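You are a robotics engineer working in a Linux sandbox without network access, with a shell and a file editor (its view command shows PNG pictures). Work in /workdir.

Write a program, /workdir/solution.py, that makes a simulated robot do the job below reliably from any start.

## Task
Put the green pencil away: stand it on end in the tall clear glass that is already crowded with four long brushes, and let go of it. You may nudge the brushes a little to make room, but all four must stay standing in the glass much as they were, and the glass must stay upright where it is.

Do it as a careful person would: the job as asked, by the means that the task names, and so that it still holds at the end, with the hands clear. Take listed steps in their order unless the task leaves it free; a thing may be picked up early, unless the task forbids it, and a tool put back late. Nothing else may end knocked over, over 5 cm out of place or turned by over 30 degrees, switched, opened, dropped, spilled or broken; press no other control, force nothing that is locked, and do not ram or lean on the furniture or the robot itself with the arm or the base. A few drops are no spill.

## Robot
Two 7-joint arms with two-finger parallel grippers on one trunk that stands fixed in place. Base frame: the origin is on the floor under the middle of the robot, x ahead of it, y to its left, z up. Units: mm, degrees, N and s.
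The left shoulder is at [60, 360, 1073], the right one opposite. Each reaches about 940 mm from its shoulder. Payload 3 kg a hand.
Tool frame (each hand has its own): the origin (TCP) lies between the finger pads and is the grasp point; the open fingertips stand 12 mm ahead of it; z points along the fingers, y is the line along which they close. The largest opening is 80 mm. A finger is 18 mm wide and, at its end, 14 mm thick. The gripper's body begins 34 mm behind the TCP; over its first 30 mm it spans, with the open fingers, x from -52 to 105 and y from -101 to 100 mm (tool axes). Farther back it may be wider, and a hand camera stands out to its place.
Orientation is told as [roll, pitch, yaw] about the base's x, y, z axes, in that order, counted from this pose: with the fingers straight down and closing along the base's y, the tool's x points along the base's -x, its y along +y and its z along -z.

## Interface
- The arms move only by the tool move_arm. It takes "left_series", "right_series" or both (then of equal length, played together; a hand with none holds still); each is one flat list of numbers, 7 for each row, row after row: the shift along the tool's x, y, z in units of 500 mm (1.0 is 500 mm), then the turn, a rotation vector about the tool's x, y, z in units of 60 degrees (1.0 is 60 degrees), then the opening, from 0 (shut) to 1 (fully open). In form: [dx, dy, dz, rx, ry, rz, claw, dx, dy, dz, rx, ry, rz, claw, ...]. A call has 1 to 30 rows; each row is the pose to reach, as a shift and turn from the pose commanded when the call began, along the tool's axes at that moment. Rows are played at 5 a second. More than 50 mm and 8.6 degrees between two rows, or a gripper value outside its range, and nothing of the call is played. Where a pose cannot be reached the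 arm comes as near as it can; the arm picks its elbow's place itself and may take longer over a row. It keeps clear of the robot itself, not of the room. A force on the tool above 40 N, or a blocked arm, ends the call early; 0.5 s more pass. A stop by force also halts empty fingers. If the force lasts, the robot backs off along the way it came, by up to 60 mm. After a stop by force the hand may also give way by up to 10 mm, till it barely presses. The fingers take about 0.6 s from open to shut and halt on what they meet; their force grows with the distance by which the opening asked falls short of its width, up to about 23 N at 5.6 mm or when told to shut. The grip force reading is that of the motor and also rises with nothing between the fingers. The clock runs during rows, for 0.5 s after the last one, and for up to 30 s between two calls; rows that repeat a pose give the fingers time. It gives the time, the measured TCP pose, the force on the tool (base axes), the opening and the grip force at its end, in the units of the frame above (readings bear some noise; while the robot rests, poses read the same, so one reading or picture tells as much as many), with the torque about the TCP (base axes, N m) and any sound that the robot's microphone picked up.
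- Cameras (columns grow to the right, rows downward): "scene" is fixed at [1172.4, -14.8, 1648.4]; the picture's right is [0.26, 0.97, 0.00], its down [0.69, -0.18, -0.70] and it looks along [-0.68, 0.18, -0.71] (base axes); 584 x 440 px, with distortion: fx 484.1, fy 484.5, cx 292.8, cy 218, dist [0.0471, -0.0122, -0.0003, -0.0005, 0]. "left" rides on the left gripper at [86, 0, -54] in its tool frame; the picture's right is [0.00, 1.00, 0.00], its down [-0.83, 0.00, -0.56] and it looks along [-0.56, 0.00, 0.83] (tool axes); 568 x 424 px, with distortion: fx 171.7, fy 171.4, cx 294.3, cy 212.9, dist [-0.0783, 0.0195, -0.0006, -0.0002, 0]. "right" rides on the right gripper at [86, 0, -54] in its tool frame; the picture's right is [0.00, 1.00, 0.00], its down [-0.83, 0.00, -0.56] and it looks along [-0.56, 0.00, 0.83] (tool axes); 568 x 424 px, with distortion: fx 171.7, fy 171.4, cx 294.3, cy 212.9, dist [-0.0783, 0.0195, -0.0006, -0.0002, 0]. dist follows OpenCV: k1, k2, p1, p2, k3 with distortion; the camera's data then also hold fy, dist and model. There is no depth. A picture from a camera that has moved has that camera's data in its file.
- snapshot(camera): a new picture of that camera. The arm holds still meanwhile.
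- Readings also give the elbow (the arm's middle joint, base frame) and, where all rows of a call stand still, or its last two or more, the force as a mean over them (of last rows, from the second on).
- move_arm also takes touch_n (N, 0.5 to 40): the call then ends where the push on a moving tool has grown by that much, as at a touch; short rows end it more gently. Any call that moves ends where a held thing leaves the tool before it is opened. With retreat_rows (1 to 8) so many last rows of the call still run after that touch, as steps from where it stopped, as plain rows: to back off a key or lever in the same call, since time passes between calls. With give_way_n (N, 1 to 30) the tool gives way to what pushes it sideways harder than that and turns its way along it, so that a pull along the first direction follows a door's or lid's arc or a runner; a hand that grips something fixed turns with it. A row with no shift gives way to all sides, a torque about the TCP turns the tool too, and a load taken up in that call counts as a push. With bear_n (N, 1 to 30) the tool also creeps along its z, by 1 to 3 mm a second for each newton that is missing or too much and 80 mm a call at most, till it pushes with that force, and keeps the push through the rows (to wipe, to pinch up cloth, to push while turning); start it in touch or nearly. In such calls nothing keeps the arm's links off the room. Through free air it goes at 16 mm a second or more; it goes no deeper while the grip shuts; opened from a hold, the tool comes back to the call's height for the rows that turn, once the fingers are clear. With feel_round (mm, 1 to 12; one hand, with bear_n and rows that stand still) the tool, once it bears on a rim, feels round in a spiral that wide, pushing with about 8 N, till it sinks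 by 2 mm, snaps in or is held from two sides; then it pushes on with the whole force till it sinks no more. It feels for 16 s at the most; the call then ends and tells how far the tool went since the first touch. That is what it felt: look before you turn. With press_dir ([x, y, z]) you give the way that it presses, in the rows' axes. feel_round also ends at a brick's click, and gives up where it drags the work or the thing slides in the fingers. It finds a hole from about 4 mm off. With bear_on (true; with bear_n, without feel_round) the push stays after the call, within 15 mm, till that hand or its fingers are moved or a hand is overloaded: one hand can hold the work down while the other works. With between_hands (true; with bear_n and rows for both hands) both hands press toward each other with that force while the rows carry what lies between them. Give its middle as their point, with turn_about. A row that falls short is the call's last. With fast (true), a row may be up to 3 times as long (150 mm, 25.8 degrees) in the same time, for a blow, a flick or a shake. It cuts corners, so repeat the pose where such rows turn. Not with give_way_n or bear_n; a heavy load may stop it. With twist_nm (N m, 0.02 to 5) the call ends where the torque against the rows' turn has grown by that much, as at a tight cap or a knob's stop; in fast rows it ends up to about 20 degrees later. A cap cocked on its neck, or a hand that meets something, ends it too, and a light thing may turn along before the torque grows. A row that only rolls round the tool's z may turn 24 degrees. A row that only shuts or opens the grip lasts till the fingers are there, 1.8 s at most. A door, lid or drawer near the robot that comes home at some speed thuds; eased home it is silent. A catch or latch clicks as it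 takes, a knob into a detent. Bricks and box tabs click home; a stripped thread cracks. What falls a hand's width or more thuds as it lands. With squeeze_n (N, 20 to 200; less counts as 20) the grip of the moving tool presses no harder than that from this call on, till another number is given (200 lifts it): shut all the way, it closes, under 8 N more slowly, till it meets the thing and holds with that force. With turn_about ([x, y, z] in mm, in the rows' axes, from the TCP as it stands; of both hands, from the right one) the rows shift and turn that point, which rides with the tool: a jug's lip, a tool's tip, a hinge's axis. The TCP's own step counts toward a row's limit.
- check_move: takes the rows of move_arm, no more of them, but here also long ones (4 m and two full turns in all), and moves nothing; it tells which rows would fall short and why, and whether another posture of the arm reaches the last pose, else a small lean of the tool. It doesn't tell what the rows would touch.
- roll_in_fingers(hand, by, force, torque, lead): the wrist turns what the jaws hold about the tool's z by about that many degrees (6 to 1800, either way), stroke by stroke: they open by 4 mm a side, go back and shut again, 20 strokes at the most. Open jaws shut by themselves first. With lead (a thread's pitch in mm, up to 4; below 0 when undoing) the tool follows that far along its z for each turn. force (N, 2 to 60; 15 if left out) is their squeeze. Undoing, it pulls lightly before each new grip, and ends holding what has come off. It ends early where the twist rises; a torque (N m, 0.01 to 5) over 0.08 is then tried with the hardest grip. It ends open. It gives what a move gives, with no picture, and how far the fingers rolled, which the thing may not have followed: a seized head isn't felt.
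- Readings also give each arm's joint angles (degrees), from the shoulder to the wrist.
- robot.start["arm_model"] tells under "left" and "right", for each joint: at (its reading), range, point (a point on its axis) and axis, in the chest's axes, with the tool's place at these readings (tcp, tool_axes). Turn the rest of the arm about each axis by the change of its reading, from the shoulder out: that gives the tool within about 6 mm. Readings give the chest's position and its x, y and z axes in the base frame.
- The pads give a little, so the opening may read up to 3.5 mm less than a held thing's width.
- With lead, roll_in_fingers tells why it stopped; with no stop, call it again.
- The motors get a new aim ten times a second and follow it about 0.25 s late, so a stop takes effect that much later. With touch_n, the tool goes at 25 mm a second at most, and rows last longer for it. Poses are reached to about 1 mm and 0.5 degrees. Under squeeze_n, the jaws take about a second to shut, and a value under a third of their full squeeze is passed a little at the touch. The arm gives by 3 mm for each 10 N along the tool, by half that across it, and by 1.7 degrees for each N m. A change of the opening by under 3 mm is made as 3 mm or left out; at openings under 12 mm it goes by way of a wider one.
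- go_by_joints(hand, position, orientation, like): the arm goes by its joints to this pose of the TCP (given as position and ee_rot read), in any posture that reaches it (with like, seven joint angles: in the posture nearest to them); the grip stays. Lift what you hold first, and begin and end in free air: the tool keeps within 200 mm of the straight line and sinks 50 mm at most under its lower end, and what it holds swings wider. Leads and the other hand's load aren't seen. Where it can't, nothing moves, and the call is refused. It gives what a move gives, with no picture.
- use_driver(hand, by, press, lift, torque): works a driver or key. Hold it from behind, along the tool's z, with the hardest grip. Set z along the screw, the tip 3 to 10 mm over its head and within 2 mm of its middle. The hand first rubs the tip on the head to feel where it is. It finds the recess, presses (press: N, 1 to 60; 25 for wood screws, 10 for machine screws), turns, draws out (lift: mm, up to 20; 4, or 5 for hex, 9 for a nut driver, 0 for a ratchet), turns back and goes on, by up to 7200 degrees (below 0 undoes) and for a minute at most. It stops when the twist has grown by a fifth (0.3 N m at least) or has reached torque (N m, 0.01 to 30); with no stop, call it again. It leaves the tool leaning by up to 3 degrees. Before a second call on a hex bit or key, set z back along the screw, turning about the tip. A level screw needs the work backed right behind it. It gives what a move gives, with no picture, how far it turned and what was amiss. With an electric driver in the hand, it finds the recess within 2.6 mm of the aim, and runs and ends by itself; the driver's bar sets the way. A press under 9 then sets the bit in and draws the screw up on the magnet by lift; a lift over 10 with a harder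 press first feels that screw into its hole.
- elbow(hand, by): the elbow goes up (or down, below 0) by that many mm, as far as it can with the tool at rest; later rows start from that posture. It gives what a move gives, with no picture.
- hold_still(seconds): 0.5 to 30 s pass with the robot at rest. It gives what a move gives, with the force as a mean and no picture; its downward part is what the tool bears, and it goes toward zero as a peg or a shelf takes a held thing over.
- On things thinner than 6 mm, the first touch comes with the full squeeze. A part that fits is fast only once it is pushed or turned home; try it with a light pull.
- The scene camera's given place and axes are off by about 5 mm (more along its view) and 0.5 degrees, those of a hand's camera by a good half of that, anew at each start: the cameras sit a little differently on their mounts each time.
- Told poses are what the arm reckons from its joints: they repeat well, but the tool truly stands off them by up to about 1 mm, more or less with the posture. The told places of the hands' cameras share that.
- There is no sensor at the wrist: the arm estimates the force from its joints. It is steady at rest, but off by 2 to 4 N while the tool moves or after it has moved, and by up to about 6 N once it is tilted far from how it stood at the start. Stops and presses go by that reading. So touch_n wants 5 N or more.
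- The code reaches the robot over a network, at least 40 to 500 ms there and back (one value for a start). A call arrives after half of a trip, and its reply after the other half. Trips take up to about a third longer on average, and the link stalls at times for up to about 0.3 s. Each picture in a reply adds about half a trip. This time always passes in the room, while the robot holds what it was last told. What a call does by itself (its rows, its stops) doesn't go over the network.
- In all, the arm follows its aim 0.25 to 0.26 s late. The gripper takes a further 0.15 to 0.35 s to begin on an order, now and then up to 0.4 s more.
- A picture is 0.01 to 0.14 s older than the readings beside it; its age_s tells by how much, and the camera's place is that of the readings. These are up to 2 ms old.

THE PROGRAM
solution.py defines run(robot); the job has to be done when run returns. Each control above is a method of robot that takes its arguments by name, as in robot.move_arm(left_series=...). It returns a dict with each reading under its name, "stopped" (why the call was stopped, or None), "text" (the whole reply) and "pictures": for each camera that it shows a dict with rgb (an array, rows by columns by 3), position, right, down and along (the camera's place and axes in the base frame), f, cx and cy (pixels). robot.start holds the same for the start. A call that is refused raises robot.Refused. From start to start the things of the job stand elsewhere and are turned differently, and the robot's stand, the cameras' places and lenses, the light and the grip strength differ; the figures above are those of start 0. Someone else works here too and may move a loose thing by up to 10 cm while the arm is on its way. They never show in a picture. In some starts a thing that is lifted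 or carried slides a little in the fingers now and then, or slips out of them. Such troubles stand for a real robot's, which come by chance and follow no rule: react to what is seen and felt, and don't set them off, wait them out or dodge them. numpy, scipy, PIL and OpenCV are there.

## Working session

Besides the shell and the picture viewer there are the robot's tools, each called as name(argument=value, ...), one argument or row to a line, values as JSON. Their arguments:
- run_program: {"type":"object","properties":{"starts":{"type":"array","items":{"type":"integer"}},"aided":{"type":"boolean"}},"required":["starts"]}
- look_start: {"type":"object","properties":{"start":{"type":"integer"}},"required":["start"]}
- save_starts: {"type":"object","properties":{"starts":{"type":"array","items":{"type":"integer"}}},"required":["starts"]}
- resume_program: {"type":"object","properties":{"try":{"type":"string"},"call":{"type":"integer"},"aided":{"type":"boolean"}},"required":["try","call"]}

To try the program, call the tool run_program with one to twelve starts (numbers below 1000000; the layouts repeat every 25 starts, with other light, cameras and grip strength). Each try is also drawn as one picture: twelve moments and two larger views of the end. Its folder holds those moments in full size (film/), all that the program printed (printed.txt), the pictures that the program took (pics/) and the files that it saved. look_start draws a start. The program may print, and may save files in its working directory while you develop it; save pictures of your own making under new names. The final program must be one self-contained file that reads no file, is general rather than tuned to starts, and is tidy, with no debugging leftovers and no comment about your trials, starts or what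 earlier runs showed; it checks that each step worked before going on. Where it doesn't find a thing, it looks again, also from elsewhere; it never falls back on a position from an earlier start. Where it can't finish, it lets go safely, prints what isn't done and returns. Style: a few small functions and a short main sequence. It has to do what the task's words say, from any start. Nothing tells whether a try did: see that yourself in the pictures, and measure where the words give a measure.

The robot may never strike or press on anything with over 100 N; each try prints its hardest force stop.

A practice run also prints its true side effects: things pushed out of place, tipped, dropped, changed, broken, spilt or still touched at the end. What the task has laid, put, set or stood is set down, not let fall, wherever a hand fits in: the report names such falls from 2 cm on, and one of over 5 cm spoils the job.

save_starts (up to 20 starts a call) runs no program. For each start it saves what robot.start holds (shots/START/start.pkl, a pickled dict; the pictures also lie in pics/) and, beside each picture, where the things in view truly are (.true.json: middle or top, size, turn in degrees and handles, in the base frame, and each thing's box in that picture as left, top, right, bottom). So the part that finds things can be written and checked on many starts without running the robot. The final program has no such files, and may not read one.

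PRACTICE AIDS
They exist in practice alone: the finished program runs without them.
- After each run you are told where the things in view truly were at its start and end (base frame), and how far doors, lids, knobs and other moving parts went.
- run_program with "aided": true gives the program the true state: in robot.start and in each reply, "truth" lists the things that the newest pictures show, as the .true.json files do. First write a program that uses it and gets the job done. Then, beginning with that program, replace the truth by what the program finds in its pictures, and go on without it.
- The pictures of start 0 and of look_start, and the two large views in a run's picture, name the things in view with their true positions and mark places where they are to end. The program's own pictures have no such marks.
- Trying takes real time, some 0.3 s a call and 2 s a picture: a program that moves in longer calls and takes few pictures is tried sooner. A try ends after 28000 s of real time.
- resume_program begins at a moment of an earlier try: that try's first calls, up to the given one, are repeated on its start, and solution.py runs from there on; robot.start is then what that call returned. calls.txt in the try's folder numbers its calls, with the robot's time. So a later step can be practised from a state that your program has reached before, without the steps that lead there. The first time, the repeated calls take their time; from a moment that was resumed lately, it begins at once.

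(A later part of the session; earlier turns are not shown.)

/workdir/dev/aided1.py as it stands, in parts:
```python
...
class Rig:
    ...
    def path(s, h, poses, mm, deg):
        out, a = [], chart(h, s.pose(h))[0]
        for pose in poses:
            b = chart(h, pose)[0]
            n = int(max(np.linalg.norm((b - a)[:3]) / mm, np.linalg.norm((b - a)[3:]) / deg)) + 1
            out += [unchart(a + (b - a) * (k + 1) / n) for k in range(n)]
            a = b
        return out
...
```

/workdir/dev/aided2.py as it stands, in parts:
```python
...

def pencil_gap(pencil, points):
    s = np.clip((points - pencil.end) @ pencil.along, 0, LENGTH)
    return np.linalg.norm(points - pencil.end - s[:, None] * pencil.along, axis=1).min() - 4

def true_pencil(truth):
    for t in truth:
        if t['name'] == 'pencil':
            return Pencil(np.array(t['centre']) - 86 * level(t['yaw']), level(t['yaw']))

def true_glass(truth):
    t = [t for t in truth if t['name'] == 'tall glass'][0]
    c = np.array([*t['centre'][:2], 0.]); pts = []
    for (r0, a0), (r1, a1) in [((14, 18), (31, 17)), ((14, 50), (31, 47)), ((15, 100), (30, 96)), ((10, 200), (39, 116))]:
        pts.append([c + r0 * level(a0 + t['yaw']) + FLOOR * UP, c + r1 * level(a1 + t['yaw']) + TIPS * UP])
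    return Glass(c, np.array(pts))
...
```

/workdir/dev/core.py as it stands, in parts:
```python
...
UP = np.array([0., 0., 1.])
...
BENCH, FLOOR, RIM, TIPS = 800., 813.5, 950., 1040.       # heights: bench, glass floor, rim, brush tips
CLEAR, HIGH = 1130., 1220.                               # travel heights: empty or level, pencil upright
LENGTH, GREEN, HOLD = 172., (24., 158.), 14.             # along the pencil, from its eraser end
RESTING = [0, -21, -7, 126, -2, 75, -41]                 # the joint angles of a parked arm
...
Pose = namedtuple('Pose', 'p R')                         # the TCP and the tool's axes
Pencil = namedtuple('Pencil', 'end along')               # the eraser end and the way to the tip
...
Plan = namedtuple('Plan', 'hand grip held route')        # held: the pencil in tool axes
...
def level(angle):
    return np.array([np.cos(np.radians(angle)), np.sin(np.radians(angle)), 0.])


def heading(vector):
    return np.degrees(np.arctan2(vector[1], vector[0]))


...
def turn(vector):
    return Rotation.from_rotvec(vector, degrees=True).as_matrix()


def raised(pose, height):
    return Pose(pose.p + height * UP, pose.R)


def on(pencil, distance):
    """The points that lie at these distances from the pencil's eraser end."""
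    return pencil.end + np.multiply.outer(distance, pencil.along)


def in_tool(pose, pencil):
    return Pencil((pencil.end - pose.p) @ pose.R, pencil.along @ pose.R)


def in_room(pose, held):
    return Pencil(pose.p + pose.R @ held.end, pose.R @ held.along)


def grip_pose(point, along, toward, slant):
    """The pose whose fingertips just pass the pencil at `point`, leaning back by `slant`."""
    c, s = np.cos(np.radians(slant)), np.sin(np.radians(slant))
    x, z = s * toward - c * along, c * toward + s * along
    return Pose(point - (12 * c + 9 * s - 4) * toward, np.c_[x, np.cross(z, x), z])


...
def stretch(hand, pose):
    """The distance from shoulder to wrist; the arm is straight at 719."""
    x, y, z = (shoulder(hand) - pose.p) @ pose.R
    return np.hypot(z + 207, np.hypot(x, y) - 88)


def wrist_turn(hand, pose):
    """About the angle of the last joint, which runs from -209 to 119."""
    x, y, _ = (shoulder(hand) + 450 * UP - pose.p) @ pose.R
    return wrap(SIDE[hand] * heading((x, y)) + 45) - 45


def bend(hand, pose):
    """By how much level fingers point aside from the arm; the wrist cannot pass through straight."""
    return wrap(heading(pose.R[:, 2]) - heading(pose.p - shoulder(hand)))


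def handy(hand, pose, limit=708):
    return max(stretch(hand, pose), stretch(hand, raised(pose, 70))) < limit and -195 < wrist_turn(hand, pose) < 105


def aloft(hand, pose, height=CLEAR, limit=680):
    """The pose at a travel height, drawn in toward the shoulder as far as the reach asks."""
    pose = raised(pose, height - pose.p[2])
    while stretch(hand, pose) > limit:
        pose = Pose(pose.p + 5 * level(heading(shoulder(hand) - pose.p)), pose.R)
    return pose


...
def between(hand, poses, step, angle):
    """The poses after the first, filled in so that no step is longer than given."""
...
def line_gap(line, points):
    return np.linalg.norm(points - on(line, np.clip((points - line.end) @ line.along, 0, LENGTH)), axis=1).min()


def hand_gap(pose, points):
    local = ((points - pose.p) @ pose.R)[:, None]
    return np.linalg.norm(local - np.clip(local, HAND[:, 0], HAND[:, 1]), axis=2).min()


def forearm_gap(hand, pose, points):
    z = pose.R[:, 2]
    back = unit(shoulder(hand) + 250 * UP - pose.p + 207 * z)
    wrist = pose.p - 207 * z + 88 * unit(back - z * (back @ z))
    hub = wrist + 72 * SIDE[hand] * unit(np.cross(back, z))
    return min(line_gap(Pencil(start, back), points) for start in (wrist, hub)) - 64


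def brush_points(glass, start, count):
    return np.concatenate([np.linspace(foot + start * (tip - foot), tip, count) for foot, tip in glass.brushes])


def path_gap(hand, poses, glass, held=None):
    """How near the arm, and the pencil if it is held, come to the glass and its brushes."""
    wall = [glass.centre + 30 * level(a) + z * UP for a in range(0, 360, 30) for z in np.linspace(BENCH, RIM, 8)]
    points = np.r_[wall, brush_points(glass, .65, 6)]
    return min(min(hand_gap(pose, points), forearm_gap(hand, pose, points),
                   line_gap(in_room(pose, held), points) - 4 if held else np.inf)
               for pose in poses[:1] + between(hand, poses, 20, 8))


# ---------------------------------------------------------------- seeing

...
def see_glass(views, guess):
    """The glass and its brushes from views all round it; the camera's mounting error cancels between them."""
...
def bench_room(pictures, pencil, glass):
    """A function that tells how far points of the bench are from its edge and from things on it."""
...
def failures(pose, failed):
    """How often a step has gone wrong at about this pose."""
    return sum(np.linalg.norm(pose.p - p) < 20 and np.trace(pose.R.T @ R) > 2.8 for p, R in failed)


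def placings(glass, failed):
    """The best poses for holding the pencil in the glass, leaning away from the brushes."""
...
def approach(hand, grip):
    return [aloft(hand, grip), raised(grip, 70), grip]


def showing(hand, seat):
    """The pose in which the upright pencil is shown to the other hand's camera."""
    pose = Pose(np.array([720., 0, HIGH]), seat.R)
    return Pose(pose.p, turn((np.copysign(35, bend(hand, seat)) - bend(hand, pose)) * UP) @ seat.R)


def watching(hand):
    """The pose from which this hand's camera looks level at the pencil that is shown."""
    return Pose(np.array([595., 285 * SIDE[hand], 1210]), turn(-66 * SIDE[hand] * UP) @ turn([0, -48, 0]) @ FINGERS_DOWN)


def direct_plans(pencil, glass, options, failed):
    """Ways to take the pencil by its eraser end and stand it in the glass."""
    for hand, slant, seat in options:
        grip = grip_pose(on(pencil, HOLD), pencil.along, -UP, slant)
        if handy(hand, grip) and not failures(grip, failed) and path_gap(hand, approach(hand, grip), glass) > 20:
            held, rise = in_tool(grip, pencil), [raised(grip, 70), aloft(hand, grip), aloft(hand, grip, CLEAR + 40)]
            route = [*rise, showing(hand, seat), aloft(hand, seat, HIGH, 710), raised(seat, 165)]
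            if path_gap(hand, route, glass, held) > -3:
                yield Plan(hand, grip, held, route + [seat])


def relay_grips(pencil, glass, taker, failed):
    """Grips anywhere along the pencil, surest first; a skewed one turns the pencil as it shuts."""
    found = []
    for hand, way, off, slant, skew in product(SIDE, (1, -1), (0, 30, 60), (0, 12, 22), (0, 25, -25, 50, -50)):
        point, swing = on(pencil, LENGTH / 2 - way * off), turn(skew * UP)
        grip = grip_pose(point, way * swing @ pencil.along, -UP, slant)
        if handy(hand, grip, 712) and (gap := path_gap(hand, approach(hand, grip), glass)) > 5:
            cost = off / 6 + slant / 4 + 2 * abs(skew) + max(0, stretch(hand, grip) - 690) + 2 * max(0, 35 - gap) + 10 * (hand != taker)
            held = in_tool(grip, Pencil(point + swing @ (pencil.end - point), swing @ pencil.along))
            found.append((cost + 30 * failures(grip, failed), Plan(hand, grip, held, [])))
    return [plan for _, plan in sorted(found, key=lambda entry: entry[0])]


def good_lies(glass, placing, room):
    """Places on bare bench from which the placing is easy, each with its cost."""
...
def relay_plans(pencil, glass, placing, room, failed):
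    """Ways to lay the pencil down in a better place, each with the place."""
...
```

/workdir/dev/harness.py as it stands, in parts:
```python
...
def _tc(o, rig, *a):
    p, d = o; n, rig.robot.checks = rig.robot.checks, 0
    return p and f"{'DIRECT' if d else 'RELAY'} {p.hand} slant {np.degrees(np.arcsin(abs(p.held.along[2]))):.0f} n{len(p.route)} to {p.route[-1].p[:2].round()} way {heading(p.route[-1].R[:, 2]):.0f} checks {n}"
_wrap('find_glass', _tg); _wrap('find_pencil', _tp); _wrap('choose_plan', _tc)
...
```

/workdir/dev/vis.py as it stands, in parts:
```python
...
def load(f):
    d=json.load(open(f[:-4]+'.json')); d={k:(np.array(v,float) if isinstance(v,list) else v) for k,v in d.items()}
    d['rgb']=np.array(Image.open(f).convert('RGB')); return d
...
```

run_program(
  starts=[25,28,36,37,29,30],
  aided=true,
)

```text
start 25: the program ran to its end; ended at 172 s after 67 calls; force stops 0; side effects: none; picture: runs/013_start25/film.png
truly, at the start (base frame, mm): pencil middle [631.0, -140.0, 804.0], turned -101.0 degrees; tall glass middle [641.0, 468.0, 875.0], turned -169.0 degrees; art brush middle [623.0, 458.0, 926.0], turned -151.0 degrees; art brush middle [631.0, 449.0, 926.0], turned -119.0 degrees; art brush middle [648.0, 447.0, 926.0], turned -71.0 degrees; art brush middle [657.0, 456.0, 924.0], turned -75.0 degrees
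truly, at the end (base frame, mm): pencil middle [632.0, 484.0, 899.0], turned -94.0 degrees; tall glass middle [641.0, 468.0, 875.0], turned -169.0 degrees; art brush middle [623.0, 458.0, 926.0], turned -151.0 degrees; art brush middle [631.0, 449.0, 926.0], turned -119.0 degrees; art brush middle [648.0, 447.0, 926.0], turned -71.0 degrees; art brush middle [657.0, 456.0, 924.0], turned -75.0 degrees
truly, parts that move: engraver emergency stop slides from 0 (shut) to 6 (open) mm: 0 at the start, 0 to 0 on the way, 0 at the end
find_glass [639.8 467.8] n4 err [-1.2 -0.2] [0.3s]
find_pencil [ 630.  -140.7] -101 err 0.9 -0.9 0.3 [2.1s]
choose_plan DIRECT left slant 10 n7 to [628. 485.] way -108 checks 1 [0.6s]
Trying again: the fingers did not shut on the pencil
find_glass [640.  467.8] n4 err [-1.  -0.2] [0.3s]
find_pencil [ 654.6 -191.1] -100 err 1.4 -1.2 0.3 [2.2s]
choose_plan DIRECT left slant 10 n7 to [628. 485.] way -108 checks 1 [0.7s]
see_sag 0.6162486333223235 inhand [-1.7 -1.5  0.8] sag 0.2 [0.1s]
find_glass [639.8 467.7] n4 err [-1.2 -0.3] [0.3s]
Done: the pencil stands in the glass, and the brushes are as they were.

start 28: the program ran to its end; ended at 352 s after 144 calls; force stops 0; side effects: pencil on the floor; picture: runs/013_start28/film.png
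truly, at the start (base frame, mm): pencil middle [758.0, -169.0, 804.0], turned -56.0 degrees; tall glass middle [758.0, 225.0, 875.0], turned -80.0 degrees; art brush middle [768.0, 206.0, 926.0], turned -62.0 degrees; art brush middle [777.0, 214.0, 926.0], turned -30.0 degrees; art brush middle [779.0, 232.0, 926.0], turned 18.0 degrees; art brush middle [770.0, 241.0, 924.0], turned 14.0 degrees
truly, at the end (base frame, mm): pencil middle [261.0, -254.0, 4.0], turned 18.0 degrees; tall glass middle [758.0, 225.0, 875.0], turned -80.0 degrees; art brush middle [768.0, 206.0, 926.0], turned -62.0 degrees; art brush middle [777.0, 214.0, 926.0], turned -30.0 degrees; art brush middle [779.0, 232.0, 926.0], turned 18.0 degrees; art brush middle [770.0, 241.0, 924.0], turned 14.0 degrees
truly, parts that move: engraver hood turns from 0 (shut) to 135 (open) degrees: -0 at the start, -0 to -0 on the way, -0 at the end; engraver emergency stop slides from 0 (shut) to 6 (open) mm: 0 at the start, 0 to 0 on the way, 0 at the end; engraver park button slides from 0 (shut) to 3 (open) mm: -0 at the start, -0 to -0 on the way, -0 at the end; engraver start button slides from 0 (shut) to 3 (open) mm: -0 at the start, -0 to -0 on the way, -0 at the end
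find_glass [758.3 225.7] n4 err [0.3 0.7] [0.3s]
find_pencil [ 757.6 -167.9] -55 err -1.1 0.3 0.6 [2.1s]
choose_plan DIRECT left slant 20 n7 to [740. 222.] way -53 checks 1 [0.4s]
Trying again: the pencil has slipped out of the fingers
find_glass [758.2 225.8] n4 err [0.2 0.8] [0.3s]
find_pencil [ 755.9 -163.5] -57 err -1.9 -0.1 -0.4 [2.2s]
choose_plan DIRECT left slant 10 n7 to [741. 221.] way -53 checks 1 [0.4s]
Trying again: the fingers did not shut on the pencil
find_glass [758.3 225.8] n4 err [0.3 0.8] [0.3s]
find_pencil [ 791.9 -219.4] -57 err -2.0 -0.0 -0.3 [2.2s]
choose_plan DIRECT right slant 10 n7 to [737. 213.] way 6 checks 1 [0.4s]
Trying again: the pencil has slipped out of the fingers
find_glass [758.5 225.7] n4 err [0.5 0.7] [0.3s]
find_pencil None [19.2s]
Not done: the pencil was found neither on the bench nor in the glass.

start 36: the program ran to its end; ended at 100 s after 44 calls; force stops 0; side effects: none; picture: runs/013_start36/film.png
truly, at the start (base frame, mm): pencil middle [774.0, -62.0, 804.0], turned 50.0 degrees; tall glass middle [697.0, 195.0, 875.0], turned -106.0 degrees; art brush middle [698.0, 174.0, 926.0], turned -88.0 degrees; art brush middle [709.0, 177.0, 926.0], turned -56.0 degrees; art brush middle [719.0, 192.0, 926.0], turned -8.0 degrees; art brush middle [715.0, 204.0, 924.0], turned -11.0 degrees; eraser middle [750.0, -298.0, 806.0], turned -90.0 degrees
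truly, at the end (base frame, mm): pencil middle [678.0, 193.0, 900.0], turned 7.0 degrees; tall glass middle [697.0, 195.0, 875.0], turned -106.0 degrees; art brush middle [698.0, 174.0, 926.0], turned -88.0 degrees; art brush middle [709.0, 177.0, 926.0], turned -56.0 degrees; art brush middle [719.0, 192.0, 926.0], turned -8.0 degrees; art brush middle [715.0, 204.0, 924.0], turned -12.0 degrees
find_glass [696.2 195.3] n4 err [-0.8  0.3] [0.3s]
find_pencil [774.  -62.1] 50 err -0.1 -0.0 -0.1 [2.0s]
choose_plan DIRECT right slant 0 n7 to [672. 193.] way -18 checks 1 [0.6s]
see_sag 2.7042438597516893 inhand [-0.  -0.4  3.3] sag 2.6 [0.1s]
find_glass [696.3 195.3] n4 err [-0.7  0.3] [0.3s]
Done: the pencil stands in the glass, and the brushes are as they were.

start 37: the program ran to its end; ended at 93 s after 44 calls; force stops 0; side effects: none; picture: runs/013_start37/film.png
truly, at the start (base frame, mm): pencil middle [740.0, -20.0, 804.0], turned -9.0 degrees; tall glass middle [782.0, -84.0, 875.0], turned -2.0 degrees; art brush middle [802.0, -78.0, 926.0], turned 16.0 degrees; art brush middle [796.0, -68.0, 926.0], turned 48.0 degrees; art brush middle [780.0, -62.0, 926.0], turned 96.0 degrees; art brush middle [769.0, -69.0, 924.0], turned 92.0 degrees
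truly, at the end (base frame, mm): pencil middle [787.0, -102.0, 899.0], turned 91.0 degrees; tall glass middle [782.0, -84.0, 875.0], turned -2.0 degrees; art brush middle [802.0, -78.0, 926.0], turned 16.0 degrees; art brush middle [796.0, -68.0, 926.0], turned 48.0 degrees; art brush middle [780.0, -62.0, 926.0], turned 96.0 degrees; art brush middle [769.0, -69.0, 924.0], turned 92.0 degrees
find_glass [780.8 -83.5] n3 err [-1.2  0.5] [0.3s]
find_pencil [738.9 -19.5] -9 err -1.2 0.3 0.0 [2.0s]
choose_plan DIRECT right slant 20 n7 to [ 790. -105.] way 73 checks 1 [0.6s]
see_sag 0.6003633235002678 inhand [-2.4  0.6  0.5] sag -0.5 [0.1s]
find_glass [780.7 -83.5] n4 err [-1.3  0.5] [0.3s]
Done: the pencil stands in the glass, and the brushes are as they were.

start 29: the program ran to its end; ended at 258 s after 123 calls; force stops 0; side effects: none; picture: runs/013_start29/film.png
truly, at the start (base frame, mm): pencil middle [766.0, -39.0, 804.0], turned -124.0 degrees; tall glass middle [772.0, 92.0, 875.0], turned 114.0 degrees; art brush middle [758.0, 108.0, 926.0], turned 133.0 degrees; art brush middle [751.0, 98.0, 926.0], turned 164.0 degrees; art brush middle [753.0, 80.0, 926.0], turned -148.0 degrees; art brush middle [764.0, 74.0, 924.0], turned -151.0 degrees
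truly, at the end (base frame, mm): pencil middle [783.0, 102.0, 899.0], turned -139.0 degrees; tall glass middle [772.0, 92.0, 875.0], turned 114.0 degrees; art brush middle [758.0, 108.0, 926.0], turned 133.0 degrees; art brush middle [751.0, 98.0, 926.0], turned 164.0 degrees; art brush middle [753.0, 80.0, 926.0], turned -148.0 degrees; art brush middle [764.0, 74.0, 924.0], turned -151.0 degrees
truly, parts that move: engraver emergency stop slides from 0 (shut) to 6 (open) mm: 0 at the start, 0 to 0 on the way, 0 at the end
find_glass [770.8  92.8] n4 err [-1.2  0.8] [0.5s]
find_pencil [765.9 -39.4] -124 err 0.3 0.1 -0.2 [4.2s]
choose_plan RELAY right slant 12 n3 to [ 750. -100.] way 105 checks 2 [0.9s]
find_glass [770.7  93. ] n4 err [-1.3  1. ] [0.5s]
find_pencil [750.9 -99. ] -75 err -0.1 -0.1 -0.1 [4.4s]
choose_plan DIRECT left slant 0 n7 to [793. 114.] way -95 checks 1 [0.3s]
see_sag 3.3361506629160314 inhand [0.  1.2 5.6] sag 4.4 [0.1s]
find_glass [770.8  92.8] n4 err [-1.2  0.8] [0.5s]
Done: the pencil stands in the glass, and the brushes are as they were.

start 30: the program ran to its end; ended at 212 s after 95 calls; force stops 0; side effects: none; picture: runs/013_start30/film.png
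truly, at the start (base frame, mm): pencil middle [698.0, 35.0, 804.0], turned 155.0 degrees; tall glass middle [762.0, -93.0, 875.0], turned 46.0 degrees; art brush middle [771.0, -74.0, 926.0], turned 64.0 degrees; art brush middle [760.0, -72.0, 926.0], turned 96.0 degrees; art brush middle [744.0, -80.0, 926.0], turned 144.0 degrees; art brush middle [742.0, -93.0, 924.0], turned 140.0 degrees
truly, at the end (base frame, mm): pencil middle [771.0, -109.0, 900.0], turned 104.0 degrees; tall glass middle [762.0, -93.0, 875.0], turned 46.0 degrees; art brush middle [771.0, -74.0, 926.0], turned 64.0 degrees; art brush middle [760.0, -72.0, 926.0], turned 96.0 degrees; art brush middle [744.0, -80.0, 926.0], turned 144.0 degrees; art brush middle [742.0, -93.0, 924.0], turned 140.0 degrees
find_glass [761.3 -93.3] n4 err [-0.7 -0.3] [0.3s]
find_pencil [699.1  34.6] 155 err -1.2 -0.1 0.1 [2.0s]
choose_plan RELAY right slant 12 n7 to [ 725. -400.] way 105 checks 2 [1.4s]
Trying again: the fingers did not shut on the pencil
find_glass [761.2 -93.2] n4 err [-0.8 -0.2] [0.3s]
find_pencil [762.6  -5.3] 156 err -0.3 -0.9 -0.0 [2.2s]
choose_plan RELAY right slant 22 n7 to [ 733. -429.] way 105 checks 2 [1.3s]
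find_glass [761.3 -93.2] n4 err [-0.7 -0.2] [0.3s]
find_pencil [ 725.7 -400.9] -75 err -0.1 -0.3 0.1 [2.3s]
choose_plan DIRECT right slant 0 n7 to [ 772. -113.] way 78 checks 1 [0.6s]
see_sag 0.7172199242408506 inhand [-0.4  0.7  0.8] sag 0.6 [0.1s]
find_glass [761.5 -93.7] n4 err [-0.5 -0.7] [0.3s]
Done: the pencil stands in the glass, and the brushes are as they were.
```

```bash
cd /workdir && sed -n '/choose_plan DIRECT right/,+8p' runs/013_start28/trace.txt | sed -E 's/F \[[^]]*\]//' | cut -c1-220; python - <<'EOF'
import glob,re,numpy as np
rows=[];carries=0
for f in sorted(glob.glob('/workdir/runs/0*_start*/trace.txt')):
    t0=None
    for l in open(f):
        m=re.match(r'grip 0 ([\d.]+) F .*\[ *([-\d. ]+)\]\s*$',l)
        if m: p0=np.array(m[2].split(),float); carries+=float(m[1])>4; t0=None; continue
        m=re.match(r'(\w+) (left|right) \[([-\d. ]+)\].* t ([\d.]+)',l)
        if m and 'left the tool' in l:
            p=np.array(m[3].split(),float); rows.append((f.split('/')[3],m[1],p,p-p0))
print(carries,'carries',len(rows),'slips')
for r in sorted(rows,key=lambda r:r[3][2]): print(r[0],r[1],r[2].round(),r[3].round())
EOF
```

```text
choose_plan DIRECT right slant 10 n7 to [737. 213.] way 6 checks 1 [0.4s]
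pick_up right [ 753.1 -158.5  883.8] err [0.1 0.2 0.4] [ 15  42   3  86 -15  51  85]  open 27.8 t 157.2  
lower right [ 752.9 -158.9  830.3] err [-0.1 -0.2 -1.1] [ 16  46   2  86 -16  46  86]  open 27.8 t 158.5  
lower right [ 753.5 -158.6  813.5] err [0.5 0.1 6.1] [ 16  48   2  85 -16  45  86]  open 27.8 t 160.8  stopped in row 8 (right hand): the force on the tool changed by as much as was asked; the commanded pose now lies on 
grip 0 6.7  [ 753.5 -158.6  813.5]
pick_up right [ 752.8 -158.2  883.8] err [-0.2  0.5  0.4] [ 16  42   2  86 -15  51  84]  open 6.7 t 164.7  inhand [-1.1 -0.2  0.7] sag 0.3 
stand_in_glass right [ 728.3  -92.4 1191.2] err [  8.3 -92.4 -28.8] [ 16  13  10  95 -37  45   5]  open 0.0 t 170.1  inhand [383.1 276.8 272.1] sag 119.5 stopped in row 24 (right hand): the held thing left the tool; the 
park right [ 728.2  -92.1 1220.8] err [-0.1  0.3  0.8] [ 16  12  11  92 -36  49   2]  open 0.0 t 171.2  
rest right [ 500.7 -419.6 1170.2] [  1 -21  -7 126  -3  75 -40] dt 2.7  t: 173.9 | left_position: [499.9, 420.1, 1170.1] | left_ee_rot: [0.2, 0.0, -35.0] | left_contact_force: [0.1, -0.6, -1.0] | left_wrist_torque: [0.14
111 carries 35 slips
012_start28 lower [ 714. -108.  832.] [-0.  0. 17.]
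009_start29 lay_down [ 772. -148.  842.] [16. -8. 29.]
008_start6 lay_down [726. -50. 842.] [-54.  30.  30.]
009_start26 pick_up [806. 570. 859.] [ 0. -0. 47.]
008_start6 pick_up [725.  22. 863.] [ 0.  1. 50.]
006_start7 pick_up [721. 122. 863.] [-0.  1. 51.]
012_start28 stand_in_glass [ 716. -109.  864.] [-1. -1. 51.]
009_start27 pick_up [757.  19. 867.] [-0. -0. 52.]
006_start11 pick_up [703. -30. 868.] [-0. -0. 53.]
012_start25 stand_in_glass [643. -70. 867.] [-0. -0. 53.]
009_start35 pick_up [752.  32. 867.] [-1.  0. 53.]
009_start29 pick_up [729. -30. 868.] [-1. -0. 56.]
009_start25 pick_up [644. -69. 871.] [ 0.  1. 57.]
013_start28 pick_up [ 717. -108.  872.] [ 1.  2. 57.]
008_start6 pick_up [727.  20. 870.] [ 0. -0. 58.]
009_start29 pick_up [831. 318. 881.] [-1. -0. 68.]
009_start29 pick_up [729. -29. 881.] [-2.  0. 69.]
009_start35 pick_up [751.  34. 884.] [-0. -0. 69.]
009_start35 pick_up [747.  42. 884.] [-1.  0. 70.]
012_start36 lay_down [701. -69. 884.] [-4. -1. 70.]
009_start35 pick_up [757.  19. 884.] [ 0.  0. 70.]
009_start29 lay_down [728. -81. 963.] [ -4.   1. 148.]
006_start7 stand_in_glass [ 742.   94. 1019.] [ -0.   0. 206.]
012_start28 stand_in_glass [ 699.  -97. 1028.] [-16.  12. 214.]
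006_start7 stand_in_glass [ 741.   95. 1027.] [  1.  -0. 214.]
008_start6 stand_in_glass [ 707.   32. 1027.] [-16.   8. 215.]
009_start29 stand_in_glass [ 722.  -76. 1080.] [-17.  11. 265.]
009_start26 lay_down [7.650e+02 1.000e+00 1.089e+03] [-22.  10. 274.]
006_start7 stand_in_glass [ 723.  121. 1107.] [ -1.   1. 294.]
009_start27 stand_in_glass [ 740.   29. 1151.] [-16.   8. 336.]
009_start26 stand_in_glass [ 753.  451. 1162.] [-60.  -8. 351.]
009_start27 stand_in_glass [ 735.   32. 1170.] [-14.   5. 356.]
007_start6 stand_in_glass [ 699.   41. 1172.] [-24.  18. 359.]
012_start36 stand_in_glass [ 702.  -53. 1179.] [-26.  65. 365.]
013_start28 stand_in_glass [ 728.  -92. 1191.] [-25.  66. 378.]
```

```bash
cd /workdir && python - <<'EOF'
s=open('dev/core.py').read()
def rep(a,b):
    global s
    assert s.count(a)==1,(s.count(a),a)
    s=s.replace(a,b)
def cut(a,b,new):
    global s
    i=s.index(a); j=s.index(b,i); s=s[:i]+new+s[j:]
cut("def path_gap(","# ---------------------------------------------------------------- seeing",'''def pencil_gap(pencil, points):
    return min(line_gap(pencil, points), on(pencil, LENGTH)[2] - BENCH) - 4


def path_gap(hand, poses, glass, held=None):
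    """How near the arm comes to the glass and its brushes, and a held pencil to these or the bench."""
    wall = [glass.centre + 30 * level(a) + z * UP for a in range(0, 360, 30) for z in np.linspace(BENCH, RIM, 8)]
    points = np.r_[wall, brush_points(glass, .65, 6)]
    return min(min(hand_gap(pose, points), forearm_gap(hand, pose, points),
                   pencil_gap(in_room(pose, held), points) if held else np.inf)
               for pose in poses[:1] + between(hand, poses, 20, 8))


''')
cut("def showing(","def watching(",'''def upright(hand, seat, place):
    """The pose at this place with the pencil hanging down and the wrist bent to the same side as at the seat."""
    pose = Pose(np.array(place, float), seat.R)
    return Pose(pose.p, turn((np.copysign(35, bend(hand, seat)) - bend(hand, pose)) * UP) @ seat.R)


''')
cut("def direct_plans(","def relay_grips(",'''def rises(hand, grip, held, seat, glass):
    """Ways up from the bench: one that turns the pencil upright low over it, if there is room, and a high one."""
    for aside in (0, -100, 100, -200, 200):
        low = upright(hand, seat, (800, grip.p[1] + aside, 1050))
        rise = [raised(grip, 70), low, raised(low, HIGH - 1050)]
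        if stretch(hand, low) < 690 and path_gap(hand, rise, glass, held) > 35:
            yield rise
            break
    yield [raised(grip, 70), aloft(hand, grip), aloft(hand, grip, CLEAR + 40)]


def direct_plans(pencil, glass, options, failed):
    """Ways to take the pencil by its eraser end and stand it in the glass."""
    for hand, slant, seat in options:
        grip = grip_pose(on(pencil, HOLD), pencil.along, -UP, slant)
        if handy(hand, grip) and not failures(grip, failed) and path_gap(hand, approach(hand, grip), glass) > 20:
            held = in_tool(grip, pencil)
            for rise in rises(hand, grip, held, seat, glass):
                route = [*rise, upright(hand, seat, SHOW), aloft(hand, seat, HIGH, 710), raised(seat, 165)]
                if path_gap(hand, route, glass, held) > -3:
                    yield Plan(hand, grip, held, route + [seat])


''')
rep("""LENGTH, GREEN""","""SHOW = 720., 0., HIGH                                    # where the held pencil is looked at
LENGTH, GREEN""")
open('dev/core.py','w').write(s)
s=open('dev/harness.py').read()
rep("""n{len(p.route)} to""","""{'low' if d and p.route[1].p[2] < 1100 else 'n' + str(len(p.route))} to""")
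open('dev/harness.py','w').write(s)
EOF
cat > dev/case38.py <<'EOF'
import sys,pickle; sys.path.insert(0,'dev')
from core import *
np.set_printoptions(suppress=True, precision=1, linewidth=200)
L=pickle.load(open('runs/009_start38/log.pkl','rb'))
G=[e['pic'] for e in L if 'find_glass' in e['name']][-3:]
V=[e['pic'] for e in L if 'find_pencil' in e['name']][-3:]
scene=[e['pic'] for e in L if e['cam']=='scene'][-1]
glass=see_glass(G,np.array([741.,231,0]))
pencil=Pencil(np.array([717.4,156.3,804])-86*level(-48),level(-48))
opts=placings(glass,[]); print([(o.hand,o.slant,round(heading(o.seat.R[:,2]))) for o in opts])
for p in relay_grips(pencil,glass,opts[0].hand,[])[:10]:
    print(p.hand,p.grip.p,'z',p.grip.R[:,2],'yaw',round(heading(-p.grip.R[:,0])),'gap',round(path_gap(p.hand,approach(p.hand,p.grip),glass)),'held',p.held.end,'up',round(path_gap(p.hand,approach(p.hand,p.grip)[::-1][1:],glass,p.held)))
room=bench_room([scene,*V,*glass.views],pencil,glass)
for o in opts[:6]: print(len(list(good_lies(glass,o,room))),len(list(islice(relay_plans(pencil,glass,o,room,[]),8))))
EOF
python dev/case38.py; grep -c check runs/009_start38/trace.txt
```

```text
[('left', 0, 78), ('left', 10, 78), ('left', 20, 79), ('left', 10, 67), ('left', 20, 68)]
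left [757.5 111.7 812. ] z [ 0.  0. -1.] yaw 82 gap 30 held [-146.   -0.    8.] up -3
left [757.5 111.7 813.6] z [-0.2  0.1 -1. ] yaw 157 gap 6 held [-140.8   -0.    39.8] up 10
right [737.5 134.  814.5] z [ 0.1  0.4 -0.9] yaw 82 gap 33 held [-103.6    0.    53.2] up 0
right [757.5 111.7 814.5] z [ 0.1  0.4 -0.9] yaw 82 gap 53 held [-131.4   -0.    64.4] up -3
left [737.5 134.  812. ] z [ 0.  0. -1.] yaw 82 gap 11 held [-116.    0.    8.] up 3
right [717.4 156.3 814.5] z [ 0.1  0.4 -0.9] yaw 82 gap 13 held [-75.8  -0.   41.9] up -3
108 0
154 0
172 0
154 0
172 0
4
```

```bash
cd /workdir && cat >> dev/case38.py <<'EOF'
wall=[glass.centre+30*level(a)+z*UP for a in range(0,360,30) for z in np.linspace(BENCH,RIM,8)]
pts=np.r_[wall,brush_points(glass,.65,6)]
for way,off,slant in product((1,-1),(-60,0,60,75),(0,12,22,35)):
    g=grip_pose(on(pencil,86-way*off),way*pencil.along,-UP,slant)
    print(way,off,slant,'stretch',round(stretch('left',g)),'wrist',round(wrist_turn('left',g)),'hand',round(hand_gap(g,pts)),'arm',round(forearm_gap('left',g,pts)),'path',round(path_gap('left',approach('left',g),glass)))
EOF
python dev/case38.py | tail -32
```

```text
1 -60 0 stretch 655 wrist -28 hand 16 arm 37 path 16
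1 -60 12 stretch 621 wrist -36 hand 0 arm 34 path 0
1 -60 22 stretch 597 wrist -46 hand 0 arm 41 path 0
1 -60 35 stretch 576 wrist -70 hand 0 arm 58 path 0
1 0 0 stretch 603 wrist -31 hand 0 arm 33 path 0
1 0 12 stretch 570 wrist -39 hand 0 arm 50 path 0
1 0 22 stretch 547 wrist -51 hand 0 arm 69 path 0
1 0 35 stretch 527 wrist -77 hand 0 arm 89 path 0
1 60 0 stretch 552 wrist -34 hand 0 arm 53 path 0
1 60 12 stretch 520 wrist -43 hand 0 arm 81 path 0
1 60 22 stretch 499 wrist -57 hand 0 arm 105 path 0
1 60 35 stretch 479 wrist -85 hand 0 arm 116 path 0
1 75 0 stretch 540 wrist -34 hand 0 arm 61 path 0
1 75 12 stretch 508 wrist -45 hand 0 arm 91 path 0
1 75 22 stretch 487 wrist -59 hand 0 arm 115 path 0
1 75 35 stretch 468 wrist -87 hand 11 arm 120 path 0
-1 -60 0 stretch 552 wrist -214 hand 0 arm 53 path 0
-1 -60 12 stretch 589 wrist -208 hand 0 arm 35 path 0
-1 -60 22 stretch 621 wrist -205 hand 0 arm 27 path 0
-1 -60 35 stretch 665 wrist -203 hand 0 arm 40 path 0
-1 0 0 stretch 603 wrist -211 hand 0 arm 33 path 0
-1 0 12 stretch 640 wrist -206 hand 0 arm 30 path 0
-1 0 22 stretch 674 wrist -203 hand 3 arm 45 path 1
-1 0 35 stretch 719 wrist -202 hand 15 arm 66 path 9
-1 60 0 stretch 655 wrist -208 hand 16 arm 37 path 16
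-1 60 12 stretch 693 wrist -204 hand 43 arm 54 path 42
-1 60 22 stretch 728 wrist -202 hand 52 arm 70 path 49
-1 60 35 stretch 773 wrist -201 hand 64 arm 90 path 52
-1 75 0 stretch 668 wrist -208 hand 31 arm 43 path 31
-1 75 12 stretch 707 wrist -204 hand 56 arm 60 path 53
-1 75 22 stretch 741 wrist -202 hand 65 arm 76 path 61
-1 75 35 stretch 787 wrist -200 hand 78 arm 96 path 60
```

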